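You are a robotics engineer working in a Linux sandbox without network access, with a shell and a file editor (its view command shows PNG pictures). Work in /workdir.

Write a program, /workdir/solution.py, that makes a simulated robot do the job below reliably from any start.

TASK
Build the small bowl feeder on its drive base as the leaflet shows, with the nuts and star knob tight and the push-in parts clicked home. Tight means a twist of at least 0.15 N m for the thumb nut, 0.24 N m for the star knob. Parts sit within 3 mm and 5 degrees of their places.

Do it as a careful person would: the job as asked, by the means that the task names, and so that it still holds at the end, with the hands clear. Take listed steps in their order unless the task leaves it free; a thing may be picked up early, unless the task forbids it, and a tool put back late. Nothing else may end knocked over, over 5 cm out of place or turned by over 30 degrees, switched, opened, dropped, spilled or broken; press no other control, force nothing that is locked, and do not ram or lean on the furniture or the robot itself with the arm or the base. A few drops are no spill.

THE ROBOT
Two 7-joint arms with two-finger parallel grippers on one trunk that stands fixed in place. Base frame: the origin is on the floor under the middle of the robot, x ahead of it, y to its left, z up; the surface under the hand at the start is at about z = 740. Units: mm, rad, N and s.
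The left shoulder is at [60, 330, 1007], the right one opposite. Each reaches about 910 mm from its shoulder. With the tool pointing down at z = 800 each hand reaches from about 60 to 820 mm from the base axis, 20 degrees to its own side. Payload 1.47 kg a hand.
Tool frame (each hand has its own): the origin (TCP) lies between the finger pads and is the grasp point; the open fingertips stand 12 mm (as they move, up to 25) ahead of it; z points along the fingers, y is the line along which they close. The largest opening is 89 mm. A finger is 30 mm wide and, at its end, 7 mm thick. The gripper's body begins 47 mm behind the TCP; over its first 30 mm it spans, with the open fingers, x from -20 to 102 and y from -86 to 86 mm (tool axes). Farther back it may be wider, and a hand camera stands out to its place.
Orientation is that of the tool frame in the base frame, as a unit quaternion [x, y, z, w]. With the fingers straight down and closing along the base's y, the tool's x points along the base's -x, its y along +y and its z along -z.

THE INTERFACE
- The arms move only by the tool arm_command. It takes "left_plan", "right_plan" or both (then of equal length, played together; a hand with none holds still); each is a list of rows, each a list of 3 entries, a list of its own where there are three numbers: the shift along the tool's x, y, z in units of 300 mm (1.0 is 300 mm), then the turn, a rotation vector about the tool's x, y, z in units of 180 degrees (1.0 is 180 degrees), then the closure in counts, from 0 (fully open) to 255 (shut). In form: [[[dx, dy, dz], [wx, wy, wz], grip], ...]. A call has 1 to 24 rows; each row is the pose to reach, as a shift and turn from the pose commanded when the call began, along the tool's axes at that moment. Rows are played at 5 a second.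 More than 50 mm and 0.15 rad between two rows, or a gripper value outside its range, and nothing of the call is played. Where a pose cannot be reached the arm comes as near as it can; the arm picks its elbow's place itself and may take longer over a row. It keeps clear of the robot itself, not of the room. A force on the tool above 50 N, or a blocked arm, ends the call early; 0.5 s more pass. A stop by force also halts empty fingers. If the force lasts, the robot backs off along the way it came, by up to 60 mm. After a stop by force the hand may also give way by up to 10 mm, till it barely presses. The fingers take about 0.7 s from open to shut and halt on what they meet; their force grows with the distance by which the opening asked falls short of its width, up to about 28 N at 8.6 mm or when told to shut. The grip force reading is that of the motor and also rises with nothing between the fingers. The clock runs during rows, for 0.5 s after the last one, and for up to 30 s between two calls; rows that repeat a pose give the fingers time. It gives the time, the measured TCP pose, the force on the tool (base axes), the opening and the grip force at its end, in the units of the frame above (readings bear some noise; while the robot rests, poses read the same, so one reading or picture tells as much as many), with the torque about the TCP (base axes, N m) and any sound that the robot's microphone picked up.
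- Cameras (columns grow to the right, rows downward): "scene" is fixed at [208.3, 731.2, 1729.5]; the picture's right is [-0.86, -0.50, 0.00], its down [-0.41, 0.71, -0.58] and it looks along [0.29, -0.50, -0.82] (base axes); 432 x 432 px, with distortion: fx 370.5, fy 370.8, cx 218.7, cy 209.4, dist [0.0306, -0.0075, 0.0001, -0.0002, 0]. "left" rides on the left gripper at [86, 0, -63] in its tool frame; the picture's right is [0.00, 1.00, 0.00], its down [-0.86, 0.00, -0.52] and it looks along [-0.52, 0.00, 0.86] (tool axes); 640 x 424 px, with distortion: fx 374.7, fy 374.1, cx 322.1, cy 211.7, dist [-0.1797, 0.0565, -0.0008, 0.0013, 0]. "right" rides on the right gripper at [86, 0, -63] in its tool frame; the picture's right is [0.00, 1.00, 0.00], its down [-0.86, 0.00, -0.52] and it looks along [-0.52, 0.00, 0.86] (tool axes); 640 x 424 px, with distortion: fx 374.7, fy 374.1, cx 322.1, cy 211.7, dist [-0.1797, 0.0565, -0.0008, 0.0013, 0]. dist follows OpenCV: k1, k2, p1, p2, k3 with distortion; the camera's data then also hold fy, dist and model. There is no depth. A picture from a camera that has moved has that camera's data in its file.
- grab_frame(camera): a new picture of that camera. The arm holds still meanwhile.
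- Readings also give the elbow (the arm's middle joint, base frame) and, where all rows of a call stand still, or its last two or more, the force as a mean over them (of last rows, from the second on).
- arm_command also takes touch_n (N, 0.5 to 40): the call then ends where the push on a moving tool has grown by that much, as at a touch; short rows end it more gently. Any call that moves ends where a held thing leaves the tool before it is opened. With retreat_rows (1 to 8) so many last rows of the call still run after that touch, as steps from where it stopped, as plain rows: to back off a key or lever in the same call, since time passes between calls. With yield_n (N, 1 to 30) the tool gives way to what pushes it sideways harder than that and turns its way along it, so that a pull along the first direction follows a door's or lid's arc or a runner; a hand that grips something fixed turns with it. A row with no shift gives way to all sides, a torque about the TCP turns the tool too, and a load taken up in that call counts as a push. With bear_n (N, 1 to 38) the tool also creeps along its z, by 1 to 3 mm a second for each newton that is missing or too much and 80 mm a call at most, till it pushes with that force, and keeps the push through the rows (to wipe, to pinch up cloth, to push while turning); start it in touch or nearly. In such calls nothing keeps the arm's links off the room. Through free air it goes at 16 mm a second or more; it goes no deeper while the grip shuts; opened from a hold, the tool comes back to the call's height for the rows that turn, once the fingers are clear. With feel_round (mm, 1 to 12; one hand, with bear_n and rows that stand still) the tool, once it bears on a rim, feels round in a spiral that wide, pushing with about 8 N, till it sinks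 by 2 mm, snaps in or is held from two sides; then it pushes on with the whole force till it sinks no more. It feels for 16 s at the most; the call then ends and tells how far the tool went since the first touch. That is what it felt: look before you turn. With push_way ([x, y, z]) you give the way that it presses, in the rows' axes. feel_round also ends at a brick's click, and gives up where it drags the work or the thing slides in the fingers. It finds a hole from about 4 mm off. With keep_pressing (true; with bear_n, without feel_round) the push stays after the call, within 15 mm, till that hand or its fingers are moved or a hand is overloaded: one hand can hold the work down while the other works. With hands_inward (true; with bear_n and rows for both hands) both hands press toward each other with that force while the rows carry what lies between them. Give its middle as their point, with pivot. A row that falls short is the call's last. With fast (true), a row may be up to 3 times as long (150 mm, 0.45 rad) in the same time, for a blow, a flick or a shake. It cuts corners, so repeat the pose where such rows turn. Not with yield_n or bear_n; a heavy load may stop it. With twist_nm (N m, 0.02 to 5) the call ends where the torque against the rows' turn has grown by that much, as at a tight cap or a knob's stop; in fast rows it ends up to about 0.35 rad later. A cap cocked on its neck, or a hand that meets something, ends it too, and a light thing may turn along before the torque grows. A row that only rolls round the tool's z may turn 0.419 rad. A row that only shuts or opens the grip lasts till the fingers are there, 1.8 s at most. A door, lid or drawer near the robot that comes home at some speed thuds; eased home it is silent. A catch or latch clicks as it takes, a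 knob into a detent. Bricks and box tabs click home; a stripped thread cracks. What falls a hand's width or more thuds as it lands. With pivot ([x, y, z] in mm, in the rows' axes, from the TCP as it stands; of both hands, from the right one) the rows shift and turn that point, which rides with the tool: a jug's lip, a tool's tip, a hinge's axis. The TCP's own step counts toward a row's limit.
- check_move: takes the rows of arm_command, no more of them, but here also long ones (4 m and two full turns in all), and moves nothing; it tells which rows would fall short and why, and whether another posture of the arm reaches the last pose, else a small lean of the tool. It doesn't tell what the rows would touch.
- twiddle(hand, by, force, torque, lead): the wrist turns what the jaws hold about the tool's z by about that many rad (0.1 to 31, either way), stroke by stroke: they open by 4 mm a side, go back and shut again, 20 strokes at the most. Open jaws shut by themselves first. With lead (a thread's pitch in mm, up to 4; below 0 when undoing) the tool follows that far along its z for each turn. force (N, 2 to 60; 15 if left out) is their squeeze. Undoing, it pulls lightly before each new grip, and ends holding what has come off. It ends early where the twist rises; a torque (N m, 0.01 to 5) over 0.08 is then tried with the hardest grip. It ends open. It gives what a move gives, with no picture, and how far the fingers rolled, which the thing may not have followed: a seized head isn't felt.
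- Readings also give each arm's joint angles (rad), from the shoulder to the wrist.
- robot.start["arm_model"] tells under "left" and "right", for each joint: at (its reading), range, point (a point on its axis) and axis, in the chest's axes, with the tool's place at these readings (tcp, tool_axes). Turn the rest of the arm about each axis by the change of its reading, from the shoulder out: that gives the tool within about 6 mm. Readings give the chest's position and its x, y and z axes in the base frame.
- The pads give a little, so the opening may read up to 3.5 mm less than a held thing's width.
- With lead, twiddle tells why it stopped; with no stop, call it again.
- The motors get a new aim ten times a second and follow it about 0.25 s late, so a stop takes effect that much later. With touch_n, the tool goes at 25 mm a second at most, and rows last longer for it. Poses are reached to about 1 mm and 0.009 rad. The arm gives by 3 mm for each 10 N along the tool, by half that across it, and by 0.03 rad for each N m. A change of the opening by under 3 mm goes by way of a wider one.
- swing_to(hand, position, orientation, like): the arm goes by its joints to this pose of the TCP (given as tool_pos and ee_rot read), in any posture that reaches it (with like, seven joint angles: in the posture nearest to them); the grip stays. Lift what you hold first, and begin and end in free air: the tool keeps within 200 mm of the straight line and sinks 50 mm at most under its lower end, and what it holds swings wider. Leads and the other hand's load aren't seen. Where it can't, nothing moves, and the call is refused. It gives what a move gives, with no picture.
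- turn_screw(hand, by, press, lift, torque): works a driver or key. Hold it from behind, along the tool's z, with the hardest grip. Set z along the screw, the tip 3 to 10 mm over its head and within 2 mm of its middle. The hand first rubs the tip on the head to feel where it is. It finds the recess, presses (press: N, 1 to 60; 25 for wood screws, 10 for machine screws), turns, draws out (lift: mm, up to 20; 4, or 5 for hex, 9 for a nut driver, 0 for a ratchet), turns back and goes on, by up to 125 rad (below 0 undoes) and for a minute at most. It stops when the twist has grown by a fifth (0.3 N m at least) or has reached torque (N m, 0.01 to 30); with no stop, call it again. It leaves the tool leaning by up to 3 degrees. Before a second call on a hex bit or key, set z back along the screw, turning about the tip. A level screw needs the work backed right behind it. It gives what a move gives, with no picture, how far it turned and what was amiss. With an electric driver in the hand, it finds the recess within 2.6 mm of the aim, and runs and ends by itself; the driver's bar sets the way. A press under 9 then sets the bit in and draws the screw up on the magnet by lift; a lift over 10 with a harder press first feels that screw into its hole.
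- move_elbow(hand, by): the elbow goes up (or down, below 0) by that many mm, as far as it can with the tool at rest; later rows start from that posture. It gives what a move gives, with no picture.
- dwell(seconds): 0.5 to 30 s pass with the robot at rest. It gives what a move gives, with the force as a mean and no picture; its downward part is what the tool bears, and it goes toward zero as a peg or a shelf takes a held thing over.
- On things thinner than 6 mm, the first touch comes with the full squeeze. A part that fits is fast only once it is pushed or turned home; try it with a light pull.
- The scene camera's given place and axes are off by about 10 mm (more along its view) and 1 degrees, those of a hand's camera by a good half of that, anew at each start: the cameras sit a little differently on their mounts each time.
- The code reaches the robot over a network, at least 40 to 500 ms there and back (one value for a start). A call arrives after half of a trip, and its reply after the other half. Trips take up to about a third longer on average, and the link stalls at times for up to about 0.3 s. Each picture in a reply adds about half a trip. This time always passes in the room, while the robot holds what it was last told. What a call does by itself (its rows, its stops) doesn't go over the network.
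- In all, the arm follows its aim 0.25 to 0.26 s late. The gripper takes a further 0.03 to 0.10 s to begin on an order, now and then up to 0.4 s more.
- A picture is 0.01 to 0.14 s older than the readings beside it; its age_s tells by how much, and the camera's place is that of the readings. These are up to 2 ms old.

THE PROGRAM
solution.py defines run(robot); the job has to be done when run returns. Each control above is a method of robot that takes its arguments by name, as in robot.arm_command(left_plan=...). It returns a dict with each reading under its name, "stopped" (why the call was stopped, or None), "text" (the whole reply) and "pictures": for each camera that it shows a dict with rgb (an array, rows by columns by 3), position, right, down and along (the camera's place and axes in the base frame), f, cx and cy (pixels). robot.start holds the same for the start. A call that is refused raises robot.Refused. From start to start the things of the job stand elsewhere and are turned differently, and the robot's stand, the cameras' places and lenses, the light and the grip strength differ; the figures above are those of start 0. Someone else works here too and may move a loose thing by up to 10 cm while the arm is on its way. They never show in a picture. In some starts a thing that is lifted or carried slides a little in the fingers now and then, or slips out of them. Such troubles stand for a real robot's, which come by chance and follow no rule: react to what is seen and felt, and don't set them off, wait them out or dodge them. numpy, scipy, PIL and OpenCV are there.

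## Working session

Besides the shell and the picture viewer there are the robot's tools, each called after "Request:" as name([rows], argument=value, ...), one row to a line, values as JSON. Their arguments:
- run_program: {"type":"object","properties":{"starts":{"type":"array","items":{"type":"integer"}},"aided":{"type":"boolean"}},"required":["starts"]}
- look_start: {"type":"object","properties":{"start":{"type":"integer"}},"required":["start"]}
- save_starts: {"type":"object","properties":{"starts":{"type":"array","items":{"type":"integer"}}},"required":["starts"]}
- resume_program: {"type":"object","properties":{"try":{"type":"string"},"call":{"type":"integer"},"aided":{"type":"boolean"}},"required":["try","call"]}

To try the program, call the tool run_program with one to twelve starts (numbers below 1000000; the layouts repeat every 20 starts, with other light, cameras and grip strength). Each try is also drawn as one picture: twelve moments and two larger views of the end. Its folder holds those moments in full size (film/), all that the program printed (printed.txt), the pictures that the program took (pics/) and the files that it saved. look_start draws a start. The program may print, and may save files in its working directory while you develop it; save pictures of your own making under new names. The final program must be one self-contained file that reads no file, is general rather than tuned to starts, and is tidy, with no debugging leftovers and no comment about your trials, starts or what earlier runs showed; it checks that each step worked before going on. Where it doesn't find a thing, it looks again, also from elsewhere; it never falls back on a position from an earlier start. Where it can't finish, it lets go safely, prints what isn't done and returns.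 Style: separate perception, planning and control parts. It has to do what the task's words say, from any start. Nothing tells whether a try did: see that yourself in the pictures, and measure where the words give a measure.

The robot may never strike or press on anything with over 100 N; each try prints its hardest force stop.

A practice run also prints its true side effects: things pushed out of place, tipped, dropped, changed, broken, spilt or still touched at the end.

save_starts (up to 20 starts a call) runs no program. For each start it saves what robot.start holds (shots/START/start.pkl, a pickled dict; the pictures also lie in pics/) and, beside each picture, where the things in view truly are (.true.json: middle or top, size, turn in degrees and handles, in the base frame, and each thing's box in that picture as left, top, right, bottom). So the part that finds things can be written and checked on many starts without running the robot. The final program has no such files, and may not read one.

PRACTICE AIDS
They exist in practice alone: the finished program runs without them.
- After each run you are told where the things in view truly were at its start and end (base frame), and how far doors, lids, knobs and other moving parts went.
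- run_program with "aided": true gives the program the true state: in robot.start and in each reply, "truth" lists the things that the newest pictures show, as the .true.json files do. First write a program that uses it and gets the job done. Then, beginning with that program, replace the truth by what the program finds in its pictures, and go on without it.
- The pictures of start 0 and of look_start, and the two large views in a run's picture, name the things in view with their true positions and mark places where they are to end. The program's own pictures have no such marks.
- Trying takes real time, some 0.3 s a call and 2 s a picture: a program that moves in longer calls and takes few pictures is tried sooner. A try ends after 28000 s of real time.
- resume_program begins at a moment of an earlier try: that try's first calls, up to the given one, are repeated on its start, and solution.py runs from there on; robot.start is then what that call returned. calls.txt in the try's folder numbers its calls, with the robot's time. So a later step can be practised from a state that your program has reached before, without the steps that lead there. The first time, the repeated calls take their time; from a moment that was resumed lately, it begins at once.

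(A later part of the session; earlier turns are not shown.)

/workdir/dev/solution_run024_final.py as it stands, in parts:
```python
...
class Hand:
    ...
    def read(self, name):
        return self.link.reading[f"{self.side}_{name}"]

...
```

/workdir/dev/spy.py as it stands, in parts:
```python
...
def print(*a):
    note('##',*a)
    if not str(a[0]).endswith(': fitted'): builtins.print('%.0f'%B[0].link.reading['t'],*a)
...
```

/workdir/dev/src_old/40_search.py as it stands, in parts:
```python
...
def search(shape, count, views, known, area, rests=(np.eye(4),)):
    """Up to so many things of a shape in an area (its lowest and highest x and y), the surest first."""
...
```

```bash
cd /workdir && sed -n 95,149p src/40_search.py; grep -n "spring" runs/024_start{45,28,60}/trace.txt | grep -v "seated\|check\|survey" | cut -c1-200 | head -70
```

```text
    def posed(turns, middles):
        return poses_of(turns.as_matrix(), middles - turns.apply(shape.centre))

    def merit(turns, middles):
        poses = posed(turns, middles)
        sunk = TABLE_Z - poses[:, 2, 3] - (poses[:, 2, :3] @ dots.points.T).min(1)
        return dots.agreement(poses, sketches)[0] - 0.05 * (sunk - 1).clip(0)

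    if rests is None:
        count, turns = 3000, Rotation.from_quat(chance.normal(size=(3000, 4)))
    else:
        count = 500 if len(rests) == 1 else 2000
        turns = Rotation.from_rotvec(chance.uniform(-PI, PI, (count, 3)) * may_turn) * turned_down(rests[np.arange(count) % len(rests)])
    middles = spot + chance.normal(0, 3, (count, 3)) - turns.apply(chance.choice(dots.keyed, count) - shape.centre)
    if rests is not None:
        middles[:, 2] = TABLE_Z - (turns.as_matrix()[:, 2] @ (shape.corners - shape.centre).T).min(1)
    merits = merit(turns, middles)
    for boldness, kept in zip(np.geomspace(1, 0.12, 12), np.geomspace(count / 30, count / 120 + 4, 12).astype(int)):
        parents = np.repeat(np.argsort(-merits)[:kept], 16)
        steps = boldness * chance.normal(size=(2, len(parents), 3)) * (np.arange(len(parents)) % 16 > 0)[:, None]
        turns = Rotation.from_rotvec(0.25 * steps[0] * may_turn) * turns[parents]
        middles = middles[parents] + (2 + 0.08 * shape.extent) * steps[1] * may_shift
        merits = merit(turns, middles)
        best = merits.reshape(kept, 16).argmax(1) + 16 * np.arange(kept)
        turns, middles, merits = turns[best], middles[best], merits[best]
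    found = []
    for k in np.argsort(-merits):
        thing = Thing(shape, posed(turns, middles)[k])
        if merits[k] > 0.7 * merits.max() > 0 and all(thing.deviation(other.pose)[1] > 0.45 for other in found):
            found.append(thing)
    return found[:4]


def grid(area, cell):
    return np.dstack(np.meshgrid(*(np.arange(low, high, cell) for low, high in area.T), [0.0])[:3])


def patches(shape, sketches, area, levels):
    """Places where the pictures agree that a shape's key colour lies, the likeliest first."""
    cell, size = 3.0, min(np.ptp(Dots(shape).keyed, axis=0)[:2].min(), 120.0)
    points, votes = grid(area, cell), []
    for level in levels:
        gathered, shown = np.zeros((2, *points.shape[:2]), np.float32)
        for sketch in sketches:
            cells, visible = sketch.cells(place(sketch.into, points + level * UP))
            gathered += visible * sketch.evidence(cells, INKS.index(shape.key), 0.2)
            shown += visible
        gathered, shown = (cv2.GaussianBlur(sums, (0, 0), max(2.4, size / 4) / cell) for sums in (gathered, shown))
        votes.append(gathered / (shown + 1))
    best, span = np.max(votes, 0), 2 * int(0.7 * shape.radius / cell) + 3
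    peaks = (best == cv2.dilate(best, np.ones((span, span)))) & (best > 0.01)
    return (points[peaks] + np.array(levels)[np.argmax(votes, 0)[peaks], None] * UP)[np.argsort(-best[peaks])]


runs/024_start45/trace.txt:73: 183   434 pick spring pack [633.9 165.2  -0. ] tilt 0 yaw -168 left cost 0.5 grip 0.0 lean 0 -> 0 to [532.  105.2  40. ] tilt 0 yaw -90
runs/024_start45/trace.txt:74: 188   444   confirm spring pack pic 37 [-0.5  0.1  0. ] 0.67
runs/024_start45/trace.txt:83: 203   470 ## spring pack: fitted
runs/024_start45/trace.txt:84: 203   470 pick spring pack [297.3 193.4   0. ] tilt 0 yaw 5 left cost 1.1 grip 0.0 lean 0 -> 0 to [454.  150.2  40. ] tilt 0 yaw 30
runs/024_start45/trace.txt:85: 207   484   confirm spring pack pic 40 [-0. -0. -0.] 0.61
runs/024_start45/trace.txt:110: 307   614 ## spring pack: the spring pack did not find its seat; setting it down
runs/024_start45/trace.txt:113: 316   634   relocate spring pack pic 44 [501.4 290.1  -0. ] tilt 0 yaw 179
runs/024_start45/trace.txt:115: 325   654     identify spring pack [494.2 293.2  16.4] tilt 89 yaw 179 0.60
runs/024_start45/trace.txt:116: 325   654     identify spring pack [461.9 194.2  13.5] tilt 98 yaw 180 0.26
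runs/024_start45/trace.txt:117: 325   654     identify spring pack [477.  419.9   0. ] tilt 0 yaw -85 0.11
runs/024_start45/trace.txt:118: 325   654     identify spring pack [486.8 120.2  10.9] tilt 90 yaw -147 0.12
runs/024_start45/trace.txt:119: 325   654     identify spring pack [488.5 104.8  21. ] tilt 103 yaw 32 0.19
runs/024_start45/trace.txt:120: 335   709     identify spring pack [494.2 293.   16.4] tilt 89 yaw 179 0.57
runs/024_start45/trace.txt:121: 335   709   relocated spring pack [494.2 293.   16.4] tilt 89 yaw 179 pic 49 
runs/024_start45/trace.txt:122: 335   709 pick spring pack [494.2 293.   16.4] tilt 89 yaw 179 left cost 24.8 grip 1.2 lean 1 -> 15 to [428.  249.3  15.8] tilt 75 yaw 90
runs/024_start45/trace.txt:123: 338   737   confirm spring pack pic 50 [-0.6  0.2 -0. ] 0.56
runs/024_start45/trace.txt:127: 352   761   relocate spring pack pic 53 [428.5 252.4  -0. ] tilt 0 yaw 89
runs/024_start45/trace.txt:129: 363   786     identify spring pack [428.4 247.   16.4] tilt 89 yaw 90 0.59
runs/024_start45/trace.txt:130: 363   786     identify spring pack [435.2 147.9  10.8] tilt 90 yaw -69 0.03
runs/024_start45/trace.txt:131: 363   786     identify spring pack [494.2 -42.3  10.8] tilt 90 yaw -28 0.20
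runs/024_start45/trace.txt:132: 363   786     identify spring pack [532.7  15.1  10.7] tilt 90 yaw -110 0.23
runs/024_start45/trace.txt:133: 363   786     identify spring pack [540.8 217.9 273.5] tilt 160 yaw -169 -0.09
runs/024_start45/trace.txt:134: 375   843     identify spring pack [428.4 247.1  16.4] tilt 89 yaw 90 0.59
runs/024_start45/trace.txt:135: 375   843   relocated spring pack [428.4 247.1  16.4] tilt 89 yaw 90 pic 58 
runs/024_start45/trace.txt:136: 375   843 pick spring pack [428.4 247.1  16.4] tilt 89 yaw 90 left cost 11.0 grip 2.0 lean -29 -> 60 to [428.8 296.    0. ] tilt 0 yaw 180
runs/024_start45/trace.txt:137: 378   869   confirm spring pack pic 59 [-0.3  0.8 -0. ] 0.58
runs/024_start45/trace.txt:141: 389   890 pick spring pack [428.4 296.   -0. ] tilt 0 yaw 180 left cost 0.8 grip 0.3 lean 0 -> 0 to [454.  150.2  40. ] tilt 0 yaw 30
runs/024_start45/trace.txt:142: 392   898   confirm spring pack pic 62 [ 0.5 -0.8 -0. ] 0.66
runs/024_start45/trace.txt:153: 411   931 ## spring pack: fitted
runs/024_start45/trace.txt:154: 411   931 pick spring pack [248.8 300.7  -0. ] tilt 0 yaw 57 left cost 2.4 grip 0.0 lean -15 -> -15 to [454.   60.1  40. ] tilt 0 yaw 150
runs/024_start45/trace.txt:155: 414   937   confirm spring pack pic 65 [0.2 0.4 0. ] 0.66
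runs/024_start45/trace.txt:168: 432   968 ## spring pack: fitted
runs/024_start28/trace.txt:73: 189   395 pick spring pack [735.6 -45.8  -0. ] tilt 0 yaw 90 right cost 4.7 grip 0.3 lean -7 -> -7 to [ 492.  -228.8    0. ] tilt 0 yaw 90
runs/024_start28/trace.txt:74: 195   427   confirm spring pack pic 37 [-0.6 -0.5 -0. ] 0.55
runs/024_start28/trace.txt:78: 208   448 pick spring pack [ 492.  -227.8    0. ] tilt 0 yaw 90 right cost 0.6 grip 0.0 lean 0 -> 0 to [632.   55.1  40. ] tilt 0 yaw -90
runs/024_start28/trace.txt:79: 211   454   confirm spring pack pic 40 [ 0.5  0.3 -0. ] 0.62
runs/024_start28/trace.txt:88: 232   486 ## spring pack: fitted
runs/024_start28/trace.txt:89: 232   486 pick spring pack [405.7 -22.3   0. ] tilt 0 yaw -39 left cost 0.2 grip 0.0 lean 0 -> 0 to [553.9 100.1  40. ] tilt 0 yaw 30
runs/024_start28/trace.txt:90: 236   497   confirm spring pack pic 43 [-0.   0.3 -0. ] 0.59
runs/024_start28/trace.txt:104: 259   529 ## spring pack: fitted
runs/024_start28/trace.txt:105: 259   529 pick spring pack [534.1 492.2  -0. ] tilt 0 yaw -102 left cost 0.2 grip 0.0 lean 0 -> 0 to [554.  10.  40.] tilt 0 yaw 150
runs/024_start28/trace.txt:106: 262   535   confirm spring pack pic 46 [-0.3 -0.1  0. ] 0.68
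runs/024_start28/trace.txt:132: 367   653 ## spring pack: the spring pack did not find its seat; setting it down
runs/024_start28/trace.txt:135: 375   668   relocate spring pack pic 50 [489.7 212.5   0. ] tilt 0 yaw 151
runs/024_start28/trace.txt:137: 384   688     identify spring pack [539.3 184.5  16.4] tilt 89 yaw 150 0.62
runs/024_start28/trace.txt:138: 384   688     identify spring pack [506.6  21.5  10.9] tilt 90 yaw -64 0.22
runs/024_start28/trace.txt:139: 384   688     identify spring pack [388.3 116.8 251.7] tilt 136 yaw 31 0.02
runs/024_start28/trace.txt:140: 384   688     identify spring pack [463.  347.  248.3] tilt 156 yaw 32 -0.04
runs/024_start28/trace.txt:141: 384   688     identify spring pack [563.  271.5  10.7] tilt 90 yaw 39 0.17
runs/024_start28/trace.txt:142: 394   739     identify spring pack [539.3 184.6  16.4] tilt 89 yaw 150 0.62
runs/024_start28/trace.txt:143: 394   739   relocated spring pack [539.3 184.6  16.4] tilt 89 yaw 150 pic 55 
runs/024_start28/trace.txt:144: 394   739 pick spring pack [539.3 184.6  16.4] tilt 89 yaw 150 left cost 18.0 grip 6.2 lean 16 -> -75 to [512.4 531.3   0. ] tilt 0 yaw 120
runs/024_start28/trace.txt:145: 400   772   confirm spring pack pic 56 [-0.3  0.1 -0. ] 0.55
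runs/024_start28/trace.txt:149: 413   792 pick spring pack [512.5 531.4  -0. ] tilt 0 yaw 127 left cost 0.6 grip 0.3 lean 0 -> 0 to [554.  10.  40.] tilt 0 yaw 150
runs/024_start28/trace.txt:150: 416   799   confirm spring pack pic 59 [-0.5  0.   0. ] 0.62
runs/024_start28/trace.txt:164: 439   833 ## spring pack: fitted
runs/024_start60/trace.txt:77: 203   491 pick spring pack [632.6 299.6   0. ] tilt 0 yaw 57 left cost 0.8 grip 0.0 lean 0 -> 0 to [582.  155.4  40. ] tilt 0 yaw -90
runs/024_start60/trace.txt:78: 207   504   confirm spring pack pic 38 [ 0.1 -0.4  0. ] 0.67
runs/024_start60/trace.txt:81: 213   518 ## spring pack: the spring pack slipped out of the fingers; trying again
runs/024_start60/trace.txt:82: 213   518   relocate spring pack pic 39 [677.5 201.8  17.2] tilt 0 yaw 162
runs/024_start60/trace.txt:84: 225   543     identify spring pack [665.2 215.2   0. ] tilt 0 yaw 150 0.63
runs/024_start60/trace.txt:85: 225   543     identify spring pack [539.  142.8  16.4] tilt 89 yaw -57 0.30
runs/024_start60/trace.txt:86: 225   543     identify spring pack [539.3 147.   10.9] tilt 90 yaw -144 0.26
runs/024_start60/trace.txt:87: 225   543     identify spring pack [518.  152.1  10.8] tilt 90 yaw -165 0.12
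runs/024_start60/trace.txt:88: 225   543     identify spring pack [584.1  82.3  10.8] tilt 90 yaw -37 0.25
runs/024_start60/trace.txt:89: 225   543   relocated spring pack [665.2 215.2   0. ] tilt 0 yaw 150 pic 41 
runs/024_start60/trace.txt:90: 225   543 pick spring pack [665.2 215.2   0. ] tilt 0 yaw 150 left cost 0.4 grip 0.0 lean 0 -> 0 to [582.  155.4  40. ] tilt 0 yaw -90
runs/024_start60/trace.txt:91: 228   580   confirm spring pack pic 42 [ 0.4 -0.1 -0. ] 0.62
runs/024_start60/trace.txt:100: 245   612 ## spring pack: fitted
runs/024_start60/trace.txt:101: 245   612 pick spring pack [339.4 341.8  -0. ] tilt 0 yaw -74 left cost 1.3 grip 0.0 lean 0 -> 0 to [503.9 200.4  40. ] tilt 0 yaw 30
```

```bash
cd /workdir && python - <<'E'
import glob,re
# all spring 'held' lines in runs 020-024 and what followed
for f in sorted(glob.glob('runs/02[0-4]_*/trace.txt')):
    L=open(f).read().split('\n'); cur=None
    for i,l in enumerate(L):
        m=re.search(r' pick (\w+ \w+|\w+) ',l)
        if m: cur=m.group(1)
        if 'held pic' in l:
            m=re.search(r'held pic \d+ \[(.*?)\] \[(.*?)\] (\S+)',l)
            d=[float(x) for x in m.group(1).split()]; a=[float(x) for x in m.group(2).split()]; s=float(m.group(3))
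            if max(map(abs,d))>4 or max(map(abs,a))>5 or s<0.25:
                n=0
                for k in L[i+1:]:
                    if 'feel' in k: n+=1
                    elif '##' in k or 'inspect' in k or 'set down' in k: break
                print(f[5:16],cur,d,a,s,n,k[11:75])
E
```

```text
020_start18 spring pack [0.0, -0.0, -2.1] [0.0, 0.0, -0.0] 0.19 4   inspect [ 0.5 -0.1 -0. ] angle 0.7  (np.True_, np.True_, np.Tr
020_start18 spring pack [-1.2, -0.1, -2.0] [0.1, -1.9, -0.0] 0.23 9   inspect [-0.3 -0.7 -0. ] angle 0.9  (np.True_, np.True_, np.Tr
020_start18 centre cone [0.0, 0.0, -2.1] [-0.0, 0.0, -0.0] 0.17 3   inspect [-1.1  0.5  0. ] angle 0.0  (np.True_, np.True_, np.Tr
020_start18 rail pillar [0.0, -0.0, 0.0] [0.0, 0.0, -0.0] 0.16 3   inspect [-0.3  0.8  0. ] angle 0.3  (np.True_, np.True_, np.Tr
020_start19 rail pillar [-0.0, -0.0, 0.0] [0.0, 0.0, 0.0] 0.12 3   inspect [-0.  -0.3 -0. ] angle 0.1  (np.True_, np.True_, np.Tr
020_start25 rail pillar [-0.0, 0.0, 0.0] [0.0, -0.0, -0.0] 0.16 3   inspect [ 0.1 -0.8 -0. ] angle 0.1  (np.True_, np.True_, np.Tr
020_start29 rail pillar [-0.0, 0.0, 0.0] [-0.0, -0.0, 0.0] 0.19 3   inspect [ 0.  -0.4 -0. ] angle 0.1  (np.True_, np.True_, np.Tr
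020_start29 rail pillar [-0.0, -0.0, 0.0] [0.0, -0.0, 0.0] 0.23 4   inspect [-0.1  0.2  0. ] angle 0.1  (np.True_, np.True_, np.Tr
020_start31 feeder bowl [0.6, -1.0, 8.9] [2.1, -0.4, -0.8] 0.47 3   inspect [-0.2  0.7 -0. ] angle 0.5  (np.True_, np.True_, np.Tr
020_start31 rail pillar [-0.0, -0.0, 0.0] [0.0, -0.0, 0.0] 0.21 3   inspect [-0.  0.  0.] angle 0.0  (np.True_, np.True_, np.True_
020_start31 rail sensor [-0.0, 0.0, 0.0] [0.0, -0.0, 0.0] 0.19 15   inspect [ 1.3 -0.5 -0.4] angle 1.5  (np.True_, np.True_, np.Tr
020_start32 rail pillar [0.0, -0.0, 0.0] [0.0, -0.0, -0.0] 0.24 3   inspect [-0.6  0.3  0. ] angle 0.2  (np.True_, np.True_, np.Tr
020_start33 star knob [-0.0, -0.0, 0.0] [-0.0, -0.0, 0.0] 0.24 2   inspect [0.4 0.7 7.2] angle 0.0  (np.True_, np.True_, np.False
020_start33 rail pillar [0.0, 0.0, 0.0] [0.0, -0.0, -0.0] 0.16 3   inspect [-0.4  0.4  0. ] angle 0.2  (np.True_, np.True_, np.Tr
020_start34 rail pillar [0.0, 0.0, 0.0] [-0.0, 0.0, -0.0] 0.24 3   inspect [0.1 0.3 0. ] angle 0.1  (np.True_, np.True_, np.True_
020_start35 fuse [-0.0, -0.0, 0.0] [0.0, -0.0, 0.0] 0.24 5   inspect [-0.5 -0.4  1.3] angle 1.9  (np.True_, np.True_, np.Tr
020_start35 rail pillar [0.0, 0.0, 0.0] [-0.0, -0.0, 0.0] 0.12 3   inspect [-0.5  0.4  0. ] angle 0.2  (np.True_, np.True_, np.Tr
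020_start35 level switch [-0.0, 0.0, 0.0] [-0.0, 0.0, 0.0] 0.2 3   inspect [0.1 0.1 0. ] angle 0.6  (np.True_, np.True_, np.True_
022_start37 relay [-3.1, 0.0, 6.3] [0.0, 0.0, 0.0] 0.4 0   set down [ 620.8 -381.4   -0. ] tilt 0 yaw 121 0.36 lost
022_start37 relay [-0.0, -0.0, 13.1] [-0.0, -0.0, 0.0] 0.27 28   inspect [ 6.2 -5.  -4.4] angle 13.7  (np.False_, np.False_, np
022_start37 relay [-21.7, -0.3, -1.7] [0.2, -47.1, -0.2] 0.34 0   set down [ 540.3 -317.     0. ] tilt 0 yaw 149 0.18 lost
022_start37 spring pack [0.0, 0.0, 0.0] [0.0, -0.0, -0.0] 0.2 3   inspect [-0.5 -0.7  0. ] angle 0.4  (np.True_, np.True_, np.Tr
022_start38 thumb nut [-1.5, -0.0, 1.5] [0.0, 7.8, -0.0] 0.49 0   set down [ 507.5 -247.3   -0. ] tilt 0 yaw -90 0.84 
022_start38 square post [-4.8, 0.0, -0.1] [-0.0, -3.2, 0.1] 0.43 21 ## square post: the square post did not find its seat; setting i
022_start42 magnet coil [0.0, -0.0, 4.7] [0.0, -0.0, 0.0] 0.31 3   inspect [ 0.3 -0.2 -0. ] angle 0.0  (np.True_, np.True_, np.Tr
022_start42 spring pack [0.0, -0.0, 0.0] [0.0, 0.0, 0.0] 0.24 3   inspect [-0.1  0.3  0. ] angle 0.5  (np.True_, np.True_, np.Tr
022_start42 spring pack [0.0, 0.0, 0.0] [0.0, 0.0, 0.0] 0.24 4   inspect [-0.2 -0.9 -0. ] angle 0.4  (np.True_, np.True_, np.Tr
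022_start42 spring pack [-11.3, 0.4, -0.4] [0.2, -36.4, 0.2] 0.19 21 ## spring pack: the spring pack did not find its seat; setting i
022_start42 spring pack [0.0, -0.0, 0.0] [0.0, 0.0, -0.0] -0.0 0   set down [308.3 226.    0. ] tilt 0 yaw -122 0.14 lost
022_start42 rail pillar [-0.0, 0.0, 0.0] [-0.0, -0.0, 0.0] 0.19 3   inspect [ 0.1 -0.1 -0. ] angle 0.1  (np.True_, np.True_, np.Tr
022_start43 rail pillar [0.0, -0.0, 0.0] [0.0, 0.0, -0.0] 0.23 3   inspect [-0.5  0.2  0. ] angle 0.1  (np.True_, np.True_, np.Tr
022_start43 feed rail [0.0, -0.0, 4.8] [-0.0, 0.0, 0.0] 0.39 3   inspect [-0.6  1.1  0. ] angle 0.1  (np.True_, np.True_, np.Tr
022_start44 spring pack [0.7, 0.0, -2.6] [-0.0, -0.0, 0.0] 0.24 0   set down [387.6 182.9   0. ] tilt 0 yaw -89 0.17 lost
022_start44 armature plate [-0.0, 0.0, 0.0] [0.0, -0.0, -0.0] 0.09 7   inspect [-0.3 -0.3 -0. ] angle 0.1 lost (np.True_, np.True_, n
022_start46 star knob [0.0, 0.0, 0.0] [0.0, 0.0, -0.0] 0.24 2   inspect [ 0.2 -0.5  7.9] angle 7.5  (np.True_, np.True_, np.Fa
022_start50 fuse [-4.4, -0.0, 2.6] [-0.0, -0.0, -0.0] 0.39 0   set down [ 481.2 -448.3    0. ] tilt 0 yaw -90 0.62 
022_start50 feeder bowl [-0.6, -0.7, 5.1] [1.4, -0.2, 0.5] 0.43 3   inspect [-0.5  0.1  0. ] angle 0.3  (np.True_, np.True_, np.Tr
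022_start50 rail pillar [-13.9, 2.2, 14.7] [-1.5, -4.2, 0.2] 0.31 17 ## rail pillar: the rail pillar met nothing in its seat; setting
022_start50 rail pillar [-26.9, -2.6, -1.8] [1.4, -16.8, 0.9] 0.22 0   set down [ 335.9 -453.4    0. ] tilt 0 yaw 150 0.06 lost
023_start22 armature plate [-0.0, -0.0, 0.0] [-0.0, 0.0, 0.0] 0.24 3   inspect [0.1 0.5 0. ] angle 0.2  (np.True_, np.True_, np.True_
023_start22 rail sensor [-0.0, -0.0, 0.0] [0.0, -0.0, -0.0] 0.18 6   inspect [ 0.2  0.  -0. ] angle 1.9  (np.True_, np.True_, np.Tr
023_start39 rail pillar [0.0, -0.0, 0.0] [0.0, 0.0, -0.0] 0.24 3   inspect [0.1 0.1 0. ] angle 0.1  (np.True_, np.True_, np.True_
023_start45 relay [0.0, 0.0, 0.0] [-0.0, -0.0, -0.0] 0.22 7   inspect [-0.   0.1  0. ] angle 0.3  (np.True_, np.True_, np.Tr
023_start45 star knob [-0.0, -0.0, 0.0] [0.0, -0.0, 0.0] 0.22 2   inspect [-0.3  0.1  6.8] angle 10.1  (np.True_, np.True_, np.F
023_start52 spring pack [0.0, -0.0, 0.0] [-0.0, -0.0, -0.0] 0.22 4   inspect [-0.1  0.9 -0. ] angle 0.8  (np.True_, np.True_, np.Tr
023_start55 level switch [-0.0, -0.0, 0.0] [-0.0, -0.0, 0.0] 0.23 3   inspect [-0.2  0.4  0. ] angle 0.9  (np.True_, np.True_, np.Tr
023_start56 spring pack [0.0, -0.0, 0.0] [-0.0, -0.0, -0.0] 0.15 21 ## spring pack: the spring pack did not find its seat; setting i
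023_start56 spring pack [0.0, -0.0, 0.0] [0.0, -0.0, 0.0] 0.15 0   set down [310.8 215.9  -0. ] tilt 0 yaw 143 0.16 lost
023_start56 centre cone [0.0, 0.0, 0.0] [-0.0, -0.0, 0.0] 0.2 3   inspect [ 0.5 -0.7 -0. ] angle 0.0  (np.True_, np.True_, np.Tr
023_start56 rail pillar [0.0, -0.0, 0.0] [-0.0, 0.0, 0.0] 0.19 3   inspect [0.  0.4 0. ] angle 0.1  (np.True_, np.True_, np.True_
023_start57 feeder bowl [-1.4, 2.0, 7.3] [-4.4, -0.8, -1.6] 0.39 3   inspect [-0.4 -0.5  0. ] angle 1.2  (np.True_, np.True_, np.Tr
023_start57 star knob [0.0, 0.0, 0.0] [0.0, -0.0, 0.0] 0.23 2   inspect [0.3 0.3 8.6] angle 0.3  (np.True_, np.True_, np.False
023_start68 rail pillar [0.0, -0.0, 0.0] [-0.0, 0.0, -0.0] 0.18 3   inspect [0.2 0.2 0. ] angle 0.1  (np.True_, np.True_, np.True_
024_start26 rail pillar [0.0, -0.0, 0.0] [-0.0, -0.0, 0.0] 0.21 3   inspect [ 0.3 -0.8 -0. ] angle 0.2  (np.True_, np.True_, np.Tr
024_start26 rail pillar [0.0, -0.0, 0.0] [-0.0, -0.0, 0.0] 0.23 3   inspect [-0.2 -0.4 -0. ] angle 0.2  (np.True_, np.True_, np.Tr
024_start26 rail sensor [-0.0, -0.0, 0.0] [-0.0, 0.0, -0.0] 0.15 3   inspect [ 0.2 -0.1 -0. ] angle 0.1  (np.True_, np.True_, np.Tr
024_start26 square post [-4.4, -0.4, 0.6] [0.3, -3.0, -0.4] 0.48 9   inspect [-0.6 -9.4 -3.4] angle 10.6  (np.False_, np.False_, np
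024_start26 square post [-0.0, 0.0, 0.0] [0.0, 0.0, 0.0] 0.22 3   inspect [-0.8 -0.4 -2.2] angle 0.9  (np.True_, np.True_, np.Fa
024_start26 square post [-13.9, -0.4, 5.9] [0.3, -9.4, 0.1] 0.45 7   inspect [-0.2 -1.   4.7] angle 4.9 lost (np.True_, np.False_, 
024_start26 square post [7.7, 0.1, 4.2] [-0.2, -0.7, -0.2] 0.51 7   inspect [ -0.2 -10.7   0.6] angle 11.2  (np.False_, np.False_,
024_start26 square post [-4.4, 0.3, 2.6] [0.2, -0.8, -0.2] 0.41 3   inspect [-0.3 -0.3 -0. ] angle 1.4  (np.True_, np.True_, np.Tr
024_start28 spring pack [0.0, -0.0, 0.0] [0.0, 0.0, -0.0] 0.09 21 ## spring pack: the spring pack did not find its seat; setting i
024_start28 spring pack [0.0, 0.0, 0.0] [-0.0, -0.0, 0.0] 0.15 0   set down [489.7 212.5   0. ] tilt 0 yaw 151 0.23 lost
024_start45 spring pack [0.0, -0.0, 0.0] [-0.0, 0.0, 0.0] 0.19 21 ## spring pack: the spring pack did not find its seat; setting i
024_start45 spring pack [23.4, 0.6, -2.5] [-1.9, 34.4, 0.7] 0.41 0   set down [501.4 290.1  -0. ] tilt 0 yaw 179 0.16 lost
024_start45 spring pack [1.7, -1.7, 17.9] [1.8, 1.7, -0.5] 0.47 3   inspect [0.4 0.9 0. ] angle 0.4  (np.True_, np.True_, np.True_
024_start45 feed rail [1.2, 0.0, 4.7] [0.0, 0.0, -0.0] 0.34 3   inspect [ 0.5  1.5 -0. ] angle 0.1  (np.True_, np.True_, np.Tr
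024_start58 rail pillar [0.0, -0.0, 0.0] [0.0, 0.0, -0.0] 0.23 3   inspect [ 0.1 -0.6 -0. ] angle 0.1  (np.True_, np.True_, np.Tr
024_start59 rail sensor [0.0, 0.0, 0.0] [-0.0, 0.0, 0.0] 0.2 3   inspect [-0.1  0.1  0. ] angle 0.4  (np.True_, np.True_, np.Tr
024_start60 spring pack [0.0, -0.0, 0.0] [-0.0, -0.0, -0.0] 0.21 21 ## spring pack: the spring pack did not find its seat; setting i
024_start60 spring pack [0.3, -1.9, 13.8] [2.2, 0.2, -0.5] 0.47 0   set down [500.5 347.9  -0. ] tilt 0 yaw -179 0.67 
```

```bash
cd /workdir && sed -n 1,94p src/40_search.py; sed -n 85,112p runs/024_start45/trace.txt | cut -c1-130; sed -n 106,134p runs/024_start28/trace.txt | cut -c1-130 | head -12; grep -n -A8 "held pic.*0.21 " runs/024_start60/trace.txt | cut -c1-130
```

```text
def best_views(views, thing, count=4):
    """The pictures that show most of a thing, and from nearest."""
    points = place(thing.pose, thing.shape.corners[::max(1, len(thing.shape.corners) // 24)])

    def merit(view):
        shown = view.inside(view.project(points), 4) & ~hidden(points, view.eye, view.fingers)
        return shown.mean() / np.linalg.norm(view.eye - thing.middle)
    return [view for view in sorted(views, key=merit, reverse=True)[:count] if merit(view) > 0]


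def firmness(colour):
    """How surely a face shows its colour; bare metal mirrors what is round it."""
    return 0.3 if colour in ("metal", "grey") else 0.7


@cache
class Dots:
    """Dots spread over a shape's faces, with the sides from which each can be seen."""
    SIDES = Rotation.from_euler("yz", np.c_[np.arccos(np.linspace(-0.99, 0.99, 120)), 2.4 * np.arange(120)]).apply(UP)

    def __init__(self, shape):
        chance, whole = np.random.default_rng(0), Thing(shape, np.eye(4))
        corners, normals, colours = map(np.array, zip(*(
            ([ring.mean(0), ring[k - 1], ring[k]], normal, colour) for solid in shape.solids
            for ring, normal, colour in solid.faces() if colour in COLOURS for k in range(len(ring)))))
        areas = np.linalg.norm(np.cross(corners[:, 1] - corners[:, 0], corners[:, 2] - corners[:, 0]), axis=1)
        shares = areas / [np.sqrt(areas[colours == colour].sum()) for colour in colours]
        picks = chance.choice(len(areas), 260 + int(1.5 * shape.extent), p=shares / shares.sum())
        points = np.einsum("nk,nkj->nj", chance.dirichlet([1, 1, 1], len(picks)), corners[picks])
        seen = np.array([~hidden(points, shape.centre + 2000 * side, whole) & (normals[picks] @ side > -0.2)
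                         for side in self.SIDES])
        keep = seen.mean(0) > 0.03
        for hole in (hole for solid in shape.solids for hole in solid.holes if solid.closed):
            keep &= (abs(points[:, 2] - hole[0, 2]) > 0.01) | (np.linalg.norm(points - hole.mean(0), axis=1) > np.ptp(hole, axis=0)[:2].min() / 2)
        self.points, self.normals, self.seen = np.float32(points[keep]), np.float32(normals[picks[keep]]), seen[:, keep]
        self.inks = np.array([INKS.index(colour) for colour in colours[picks[keep]]])
        self.firmness = np.float32([firmness(colour) for colour in colours[picks[keep]]])
        self.keyed, self.centre = self.points[self.inks == INKS.index(shape.key)], shape.centre

    def agreement(self, poses, sketches):
        """For each pose, the evidence that its visible dots gather, and how much of them is seen."""
        gathered, shown = np.zeros((2, len(poses)))
        for sketch in sketches:
            frames = np.float32(sketch.into @ poses)
            turns, shifts = frames[:, :3, :3], frames[:, :3, 3]
            away = np.einsum("ni,nij->nj", shifts, turns) + self.centre
            sight = np.float32(-unit(away))
            cells, visible = sketch.cells(self.points @ turns.transpose(0, 2, 1) + shifts[:, None])
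            weights = (sight @ self.normals.T).clip(0) * (self.seen[(sight @ self.SIDES.T).argmax(1)] & visible)
            sharpness = min(1.0, 350 / np.linalg.norm(away, axis=1).mean()) ** 2 * 4 / len(self.points)
            gathered += sharpness * (weights * sketch.evidence(cells, self.inks, self.firmness)).sum(1)
            shown += sharpness * weights.sum(1)
        return gathered, shown


def with_colours(thing, sketches):
    """A fitted thing with a score that covers its colours as well as its edges."""
    gathered, shown = Dots(thing.shape).agreement(thing.pose[None], sketches)
    return replace(thing, score=0.65 * thing.score + 0.35 * gathered[0] / (shown[0] + 0.25))


def refine_held(load, view, table, others, sagging):
    """Fits a part in the fingers. It may have slid down, spun or swung there, but that takes clear signs unless it sags."""
    gripped, pivot = replace(load, pose=view.tool @ load.pose), upright(*view.tool[:3, 3], yaw_of(view.tool))
    sketch = Sketch(view, table, others)

    def apart(a, b):
        return np.linalg.norm(place(a.pose, load.shape.corners) - place(b.pose, load.shape.corners), axis=1).max()

    def best_fit(starts, leeway):
        return max((with_colours(refine(start, [view], others, np.array(leeway), pivot, doubts), [sketch]) for start in starts
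                    for doubts in ((12, 8, 5, 3, 2, 1.5, 1, 1), (4, 3, 2, 1.5, 1, 1))), key=lambda fit: fit.score)
    slid = max((with_colours(fit, [sketch]) for fit in refine_height(gripped, [view], others, (0, -4, -8, -13, -18))
                if fit.pose[2, 3] < gripped.pose[2, 3] + 3), default=replace(gripped, score=0.0),
               key=lambda fit: fit.score - 0.003 * apart(fit, gripped))
    spins = (-0.16, -0.08, 0.08, 0.16) if load.shape.fold and PINCHES[load.shape][0].axis == "round" else ()
    turned = best_fit([gripped, slid] + [replace(slid, pose=slid.pose @ upright(yaw=spin)) for spin in spins],
                      [3, 0.5, 3, 0.05, 0.12, 0.06] if sagging else [0.05, 0.05, 1, 0.01, 0.12, 0.06 if spins else 0.01])
    covered = share_hidden(gripped, view.eye, others) > 0.3
    if sagging or turned.score > slid.score + 0.08 and apart(turned, slid) > 3.5 and not covered:
        seen = max(turned, slid, key=lambda fit: fit.score)
    else:
        seen = slid if apart(slid, gripped) > 2 else replace(slid, pose=gripped.pose)
    if seen.score < 0.25:
        swings = [pivot @ pose((0, 0, -6), (0, angle, 0)) @ inverse(pivot) @ gripped.pose for angle in np.linspace(-1.2, 1.2, 9)]
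        swung = best_fit([replace(load, pose=swing) for swing in swings], [5, 0.3, 5, 0.01, 0.2, 0.01])
        seen = swung if swung.score > max(seen.score, 0) + 0.15 else seen if seen.score > 0.22 else replace(seen, pose=gripped.pose)
    return replace(seen, pose=inverse(view.tool) @ seen.pose)


def fit_colours(shape, spot, sketches, rests):
    """The best few poses round a spot by their colours: on the table with one of some sides down, or else any way round."""
    dots, chance = Dots(shape), np.random.default_rng(0)
    may_shift, may_turn = ([1, 1, 1], [1, 1, 1]) if rests is None else ([1, 1, 0], [0, 0, shape.fold > 0 or len(rests) > 1])
 207   484   confirm spring pack pic 40 [-0. -0. -0.] 0.61
 210   490   gripped 22.0
 213   496   held pic 41 [ 0. -0.  0.] [-0.  0.  0.] 0.19 1015
 213   496     seated spring pack pic 41 [ 0.6  0.4 -0. ] 0.72 640
 214   502     feel 3 [-0.7 -1.  26.6] F [-1.3, -0.6, -2.9] w 22.0 
 218   507     feel 3 [-0.2 -0.8 26.4] F [0.7, 0.8, -1.3] w 22.0 
 223   514     feel 3 [-0.2  0.1 26.2] F [-0.4, 0.1, -1.8] w 22.0 
 227   518     feel 3 [-0.1 -1.  26.6] F [-0.5, 0.5, -2.2] w 22.0 
 232   524     feel 3 [ 1.2  1.1 26.3] F [0.3, -0.9, -2.7] w 22.0 
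 237   530     feel 3 [-0.7 -0.1 26. ] F [0.1, 0.7, -2.1] w 22.0 
 242   536     feel 3 [ 1.5 -1.6 26.5] F [-0.2, -0.4, -2.5] w 22.0 
 245   540     feel 3 [-0.2  2.1 25.8] F [-0.3, -0.8, -2.5] w 22.0 
 250   546     feel 3 [-0.9 -0.9 26.3] F [-0.1, 0.4, -1.6] w 22.0 
 255   552     feel 3 [ 2.8  0.9 26.1] F [1.0, 0.9, -2.2] w 22.0 
 260   558     feel 3 [-2.6  1.2 26. ] F [0.3, 0.4, -1.1] w 22.0 
 265   564     feel 3 [ 0.6 -1.8 26.3] F [0.2, -0.4, -2.1] w 22.0 
 270   570     feel 3 [ 0.7  2.4 26.2] F [-0.6, 0.6, -2.2] w 22.0 
 273   573     feel 3 [-2.1 -1.2 26.3] F [0.2, -0.2, -2.1] w 22.0 
 278   579     feel 3 [ 2.9 -0.6 26.3] F [-0.5, 0.0, -2.0] w 22.0 
 283   585     feel 3 [-1.7  2.6 26.3] F [-0.5, 0.0, -1.2] w 22.0 
 286   589     feel 3 [-0.7 -2.9 26.4] F [-0.6, -0.4, -1.8] w 22.0 
 291   595     feel 3 [ 2.5  2.2 25.8] F [-0.1, 1.2, -1.8] w 22.0 
 296   601     feel 3 [-2.3  0.7 26.2] F [0.4, -0.3, -2.1] w 22.0 
 301   607     feel 3 [ 3.1 -2.3 26.4] F [-0.3, -0.4, -2.4] w 22.0 
 306   613     feel 3 [-0.1  2.9 25.6] F [0.6, -0.1, -1.2] w 22.0 
 307   614 ## spring pack: the spring pack did not find its seat; setting it down
 311   623   held pic 42 [23.4  0.6 -2.5] [-1.9 34.4  0.7] 0.41 1370
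 316   634   set down [501.4 290.1  -0. ] tilt 0 yaw 179 0.16 lost
 262   535   confirm spring pack pic 46 [-0.3 -0.1  0. ] 0.68
 267   543   gripped 22.0
 271   551   held pic 47 [ 0. -0.  0.] [ 0.  0. -0.] 0.09 952
 271   551     seated spring pack pic 47 [-0.   0.3  0. ] 0.64 775
 271   551     seated spring pack pic 47 [-0.1  0.2 -0. ] 0.76 598
 272   557     feel 3 [ 0.4  0.9 30.3] F [0.7, -0.3, -0.1] w 22.0 
 276   562     feel 3 [ 1.5  0.5 30.5] F [0.9, 0.7, -1.9] w 22.0 
 281   566     feel 3 [ 0.2  0.5 30.4] F [0.8, 0.1, -2.6] w 22.0 
 286   572     feel 3 [ 0.9 -1.8 29.7] F [-0.1, 0.4, -2.2] w 22.0 
 290   576     feel 3 [ 1.   0.1 30.2] F [0.4, 0.3, -2.8] w 22.0 
 294   580     feel 3 [-1.1  0.2 30.4] F [0.1, 0.1, -1.3] w 22.0 
 299   585     feel 3 [ 1.1 -0.8 30.2] F [0.3, 0.1, -1.7] w 22.0 
104: 256   639   held pic 46 [ 0. -0.  0.] [-0. -0. -0.] 0.21 1097
105- 256   639     seated spring pack pic 46 [-0.   0.2 -0. ] 0.74 645
106- 257   646     feel 3 [ 0.5 -0.7 26.6] F [0.3, 0.3, -1.7] w 22.2 
107- 261   651     feel 3 [ 0.7 -0.3 26.9] F [0.4, -0.2, -2.4] w 22.2 
108- 266   658     feel 3 [-0.2  0.3 26.6] F [-0.4, -0.9, -1.1] w 22.2 
109- 271   664     feel 3 [-0.3 -0.8 26.8] F [0.2, -0.2, -2.0] w 22.2 
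110- 276   671     feel 3 [ 0.5  1.6 27.3] F [0.2, -0.6, -1.0] w 22.2 
111- 281   677     feel 3 [-0.8  0.5 26.5] F [0.2, -1.1, -2.0] w 22.2 
112- 286   684     feel 3 [ 0.8 -1.1 26.7] F [0.5, 0.2, -2.5] w 22.2 
```

```bash
cd /workdir && python - <<'E'
import glob,re
rim={'speed knob':12.3,'fuse':12.2,'relay':9.1,'magnet coil':74.5,'spring pack':14,'armature plate':21.5,'thumb nut':13.2,'feeder bowl':34,'centre cone':24,'star knob':12.5,'rail pillar':19.9,'feed rail':12.5,'rail sensor':8.2,'square post':31.5,'level switch':22}
for f in sorted(glob.glob('runs/0[12][0-9]_*/trace.txt')):
    L=open(f).read().split('\n'); cur=None; hs=[]
    for i,l in enumerate(L):
        m=re.search(r' pick ([a-z ]+) \[',l)
        if m: cur=m.group(1); hs=[]
        m=re.search(r'feel 3 \[(.*?)\]',l)
        if m and cur: hs.append(float(m.group(1).split()[2])-rim[cur])
        if hs and ('##' in l or 'inspect' in l):
            if max(hs)>4.5: print(f[5:16],cur,[round(h) for h in hs],l[11:70])
            hs=[]
E
```

```text
018_start1/ rail sensor [6, -3]   inspect [-0.6 -0.3  0.7] angle 0.9  (np.True_, np.True_) 
018_start10 centre cone [5, -24]   inspect [ 0.7 -1.5 -0. ] angle 0.0  (np.True_, np.True_) 
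018_start10 rail sensor [5, -3]   inspect [-0.8  0.   0. ] angle 0.2  (np.True_, np.True_) 
018_start12 magnet coil [7, 4, 3, 4, 4, 4, 2, 1, 1, 3, 4, 3, 2, 0] ## magnet coil: the magnet coil did not find its seat; sett
022_start42 spring pack [16, 17, 18, 16, 18, 17, 17, 18, 15, 18, 16, 16, 20, 16, 18, 18, 15, 19, 16, 16, 20] ## spring pack: the spring pack did not find its seat; sett
023_start56 spring pack [13, 13, 13, 12, 12, 13, 12, 12, 12, 12, 12, 12, 12, 13, 12, 12, 12, 13, 12, 13, 12] ## spring pack: the spring pack did not find its seat; sett
024_start28 spring pack [16, 16, 16, 16, 16, 16, 16, 16, 16, 16, 16, 16, 16, 16, 16, 16, 16, 16, 16, 16, 16] ## spring pack: the spring pack did not find its seat; sett
024_start45 spring pack [13, 12, 12, 13, 12, 12, 12, 12, 12, 12, 12, 12, 12, 12, 12, 12, 12, 12, 12, 12, 12] ## spring pack: the spring pack did not find its seat; sett
024_start60 spring pack [13, 13, 13, 13, 13, 12, 13, 12, 14, 13, 12, 13, 14, 14, 14, 12, 13, 14, 14, 13, 12] ## spring pack: the spring pack did not find its seat; sett
```

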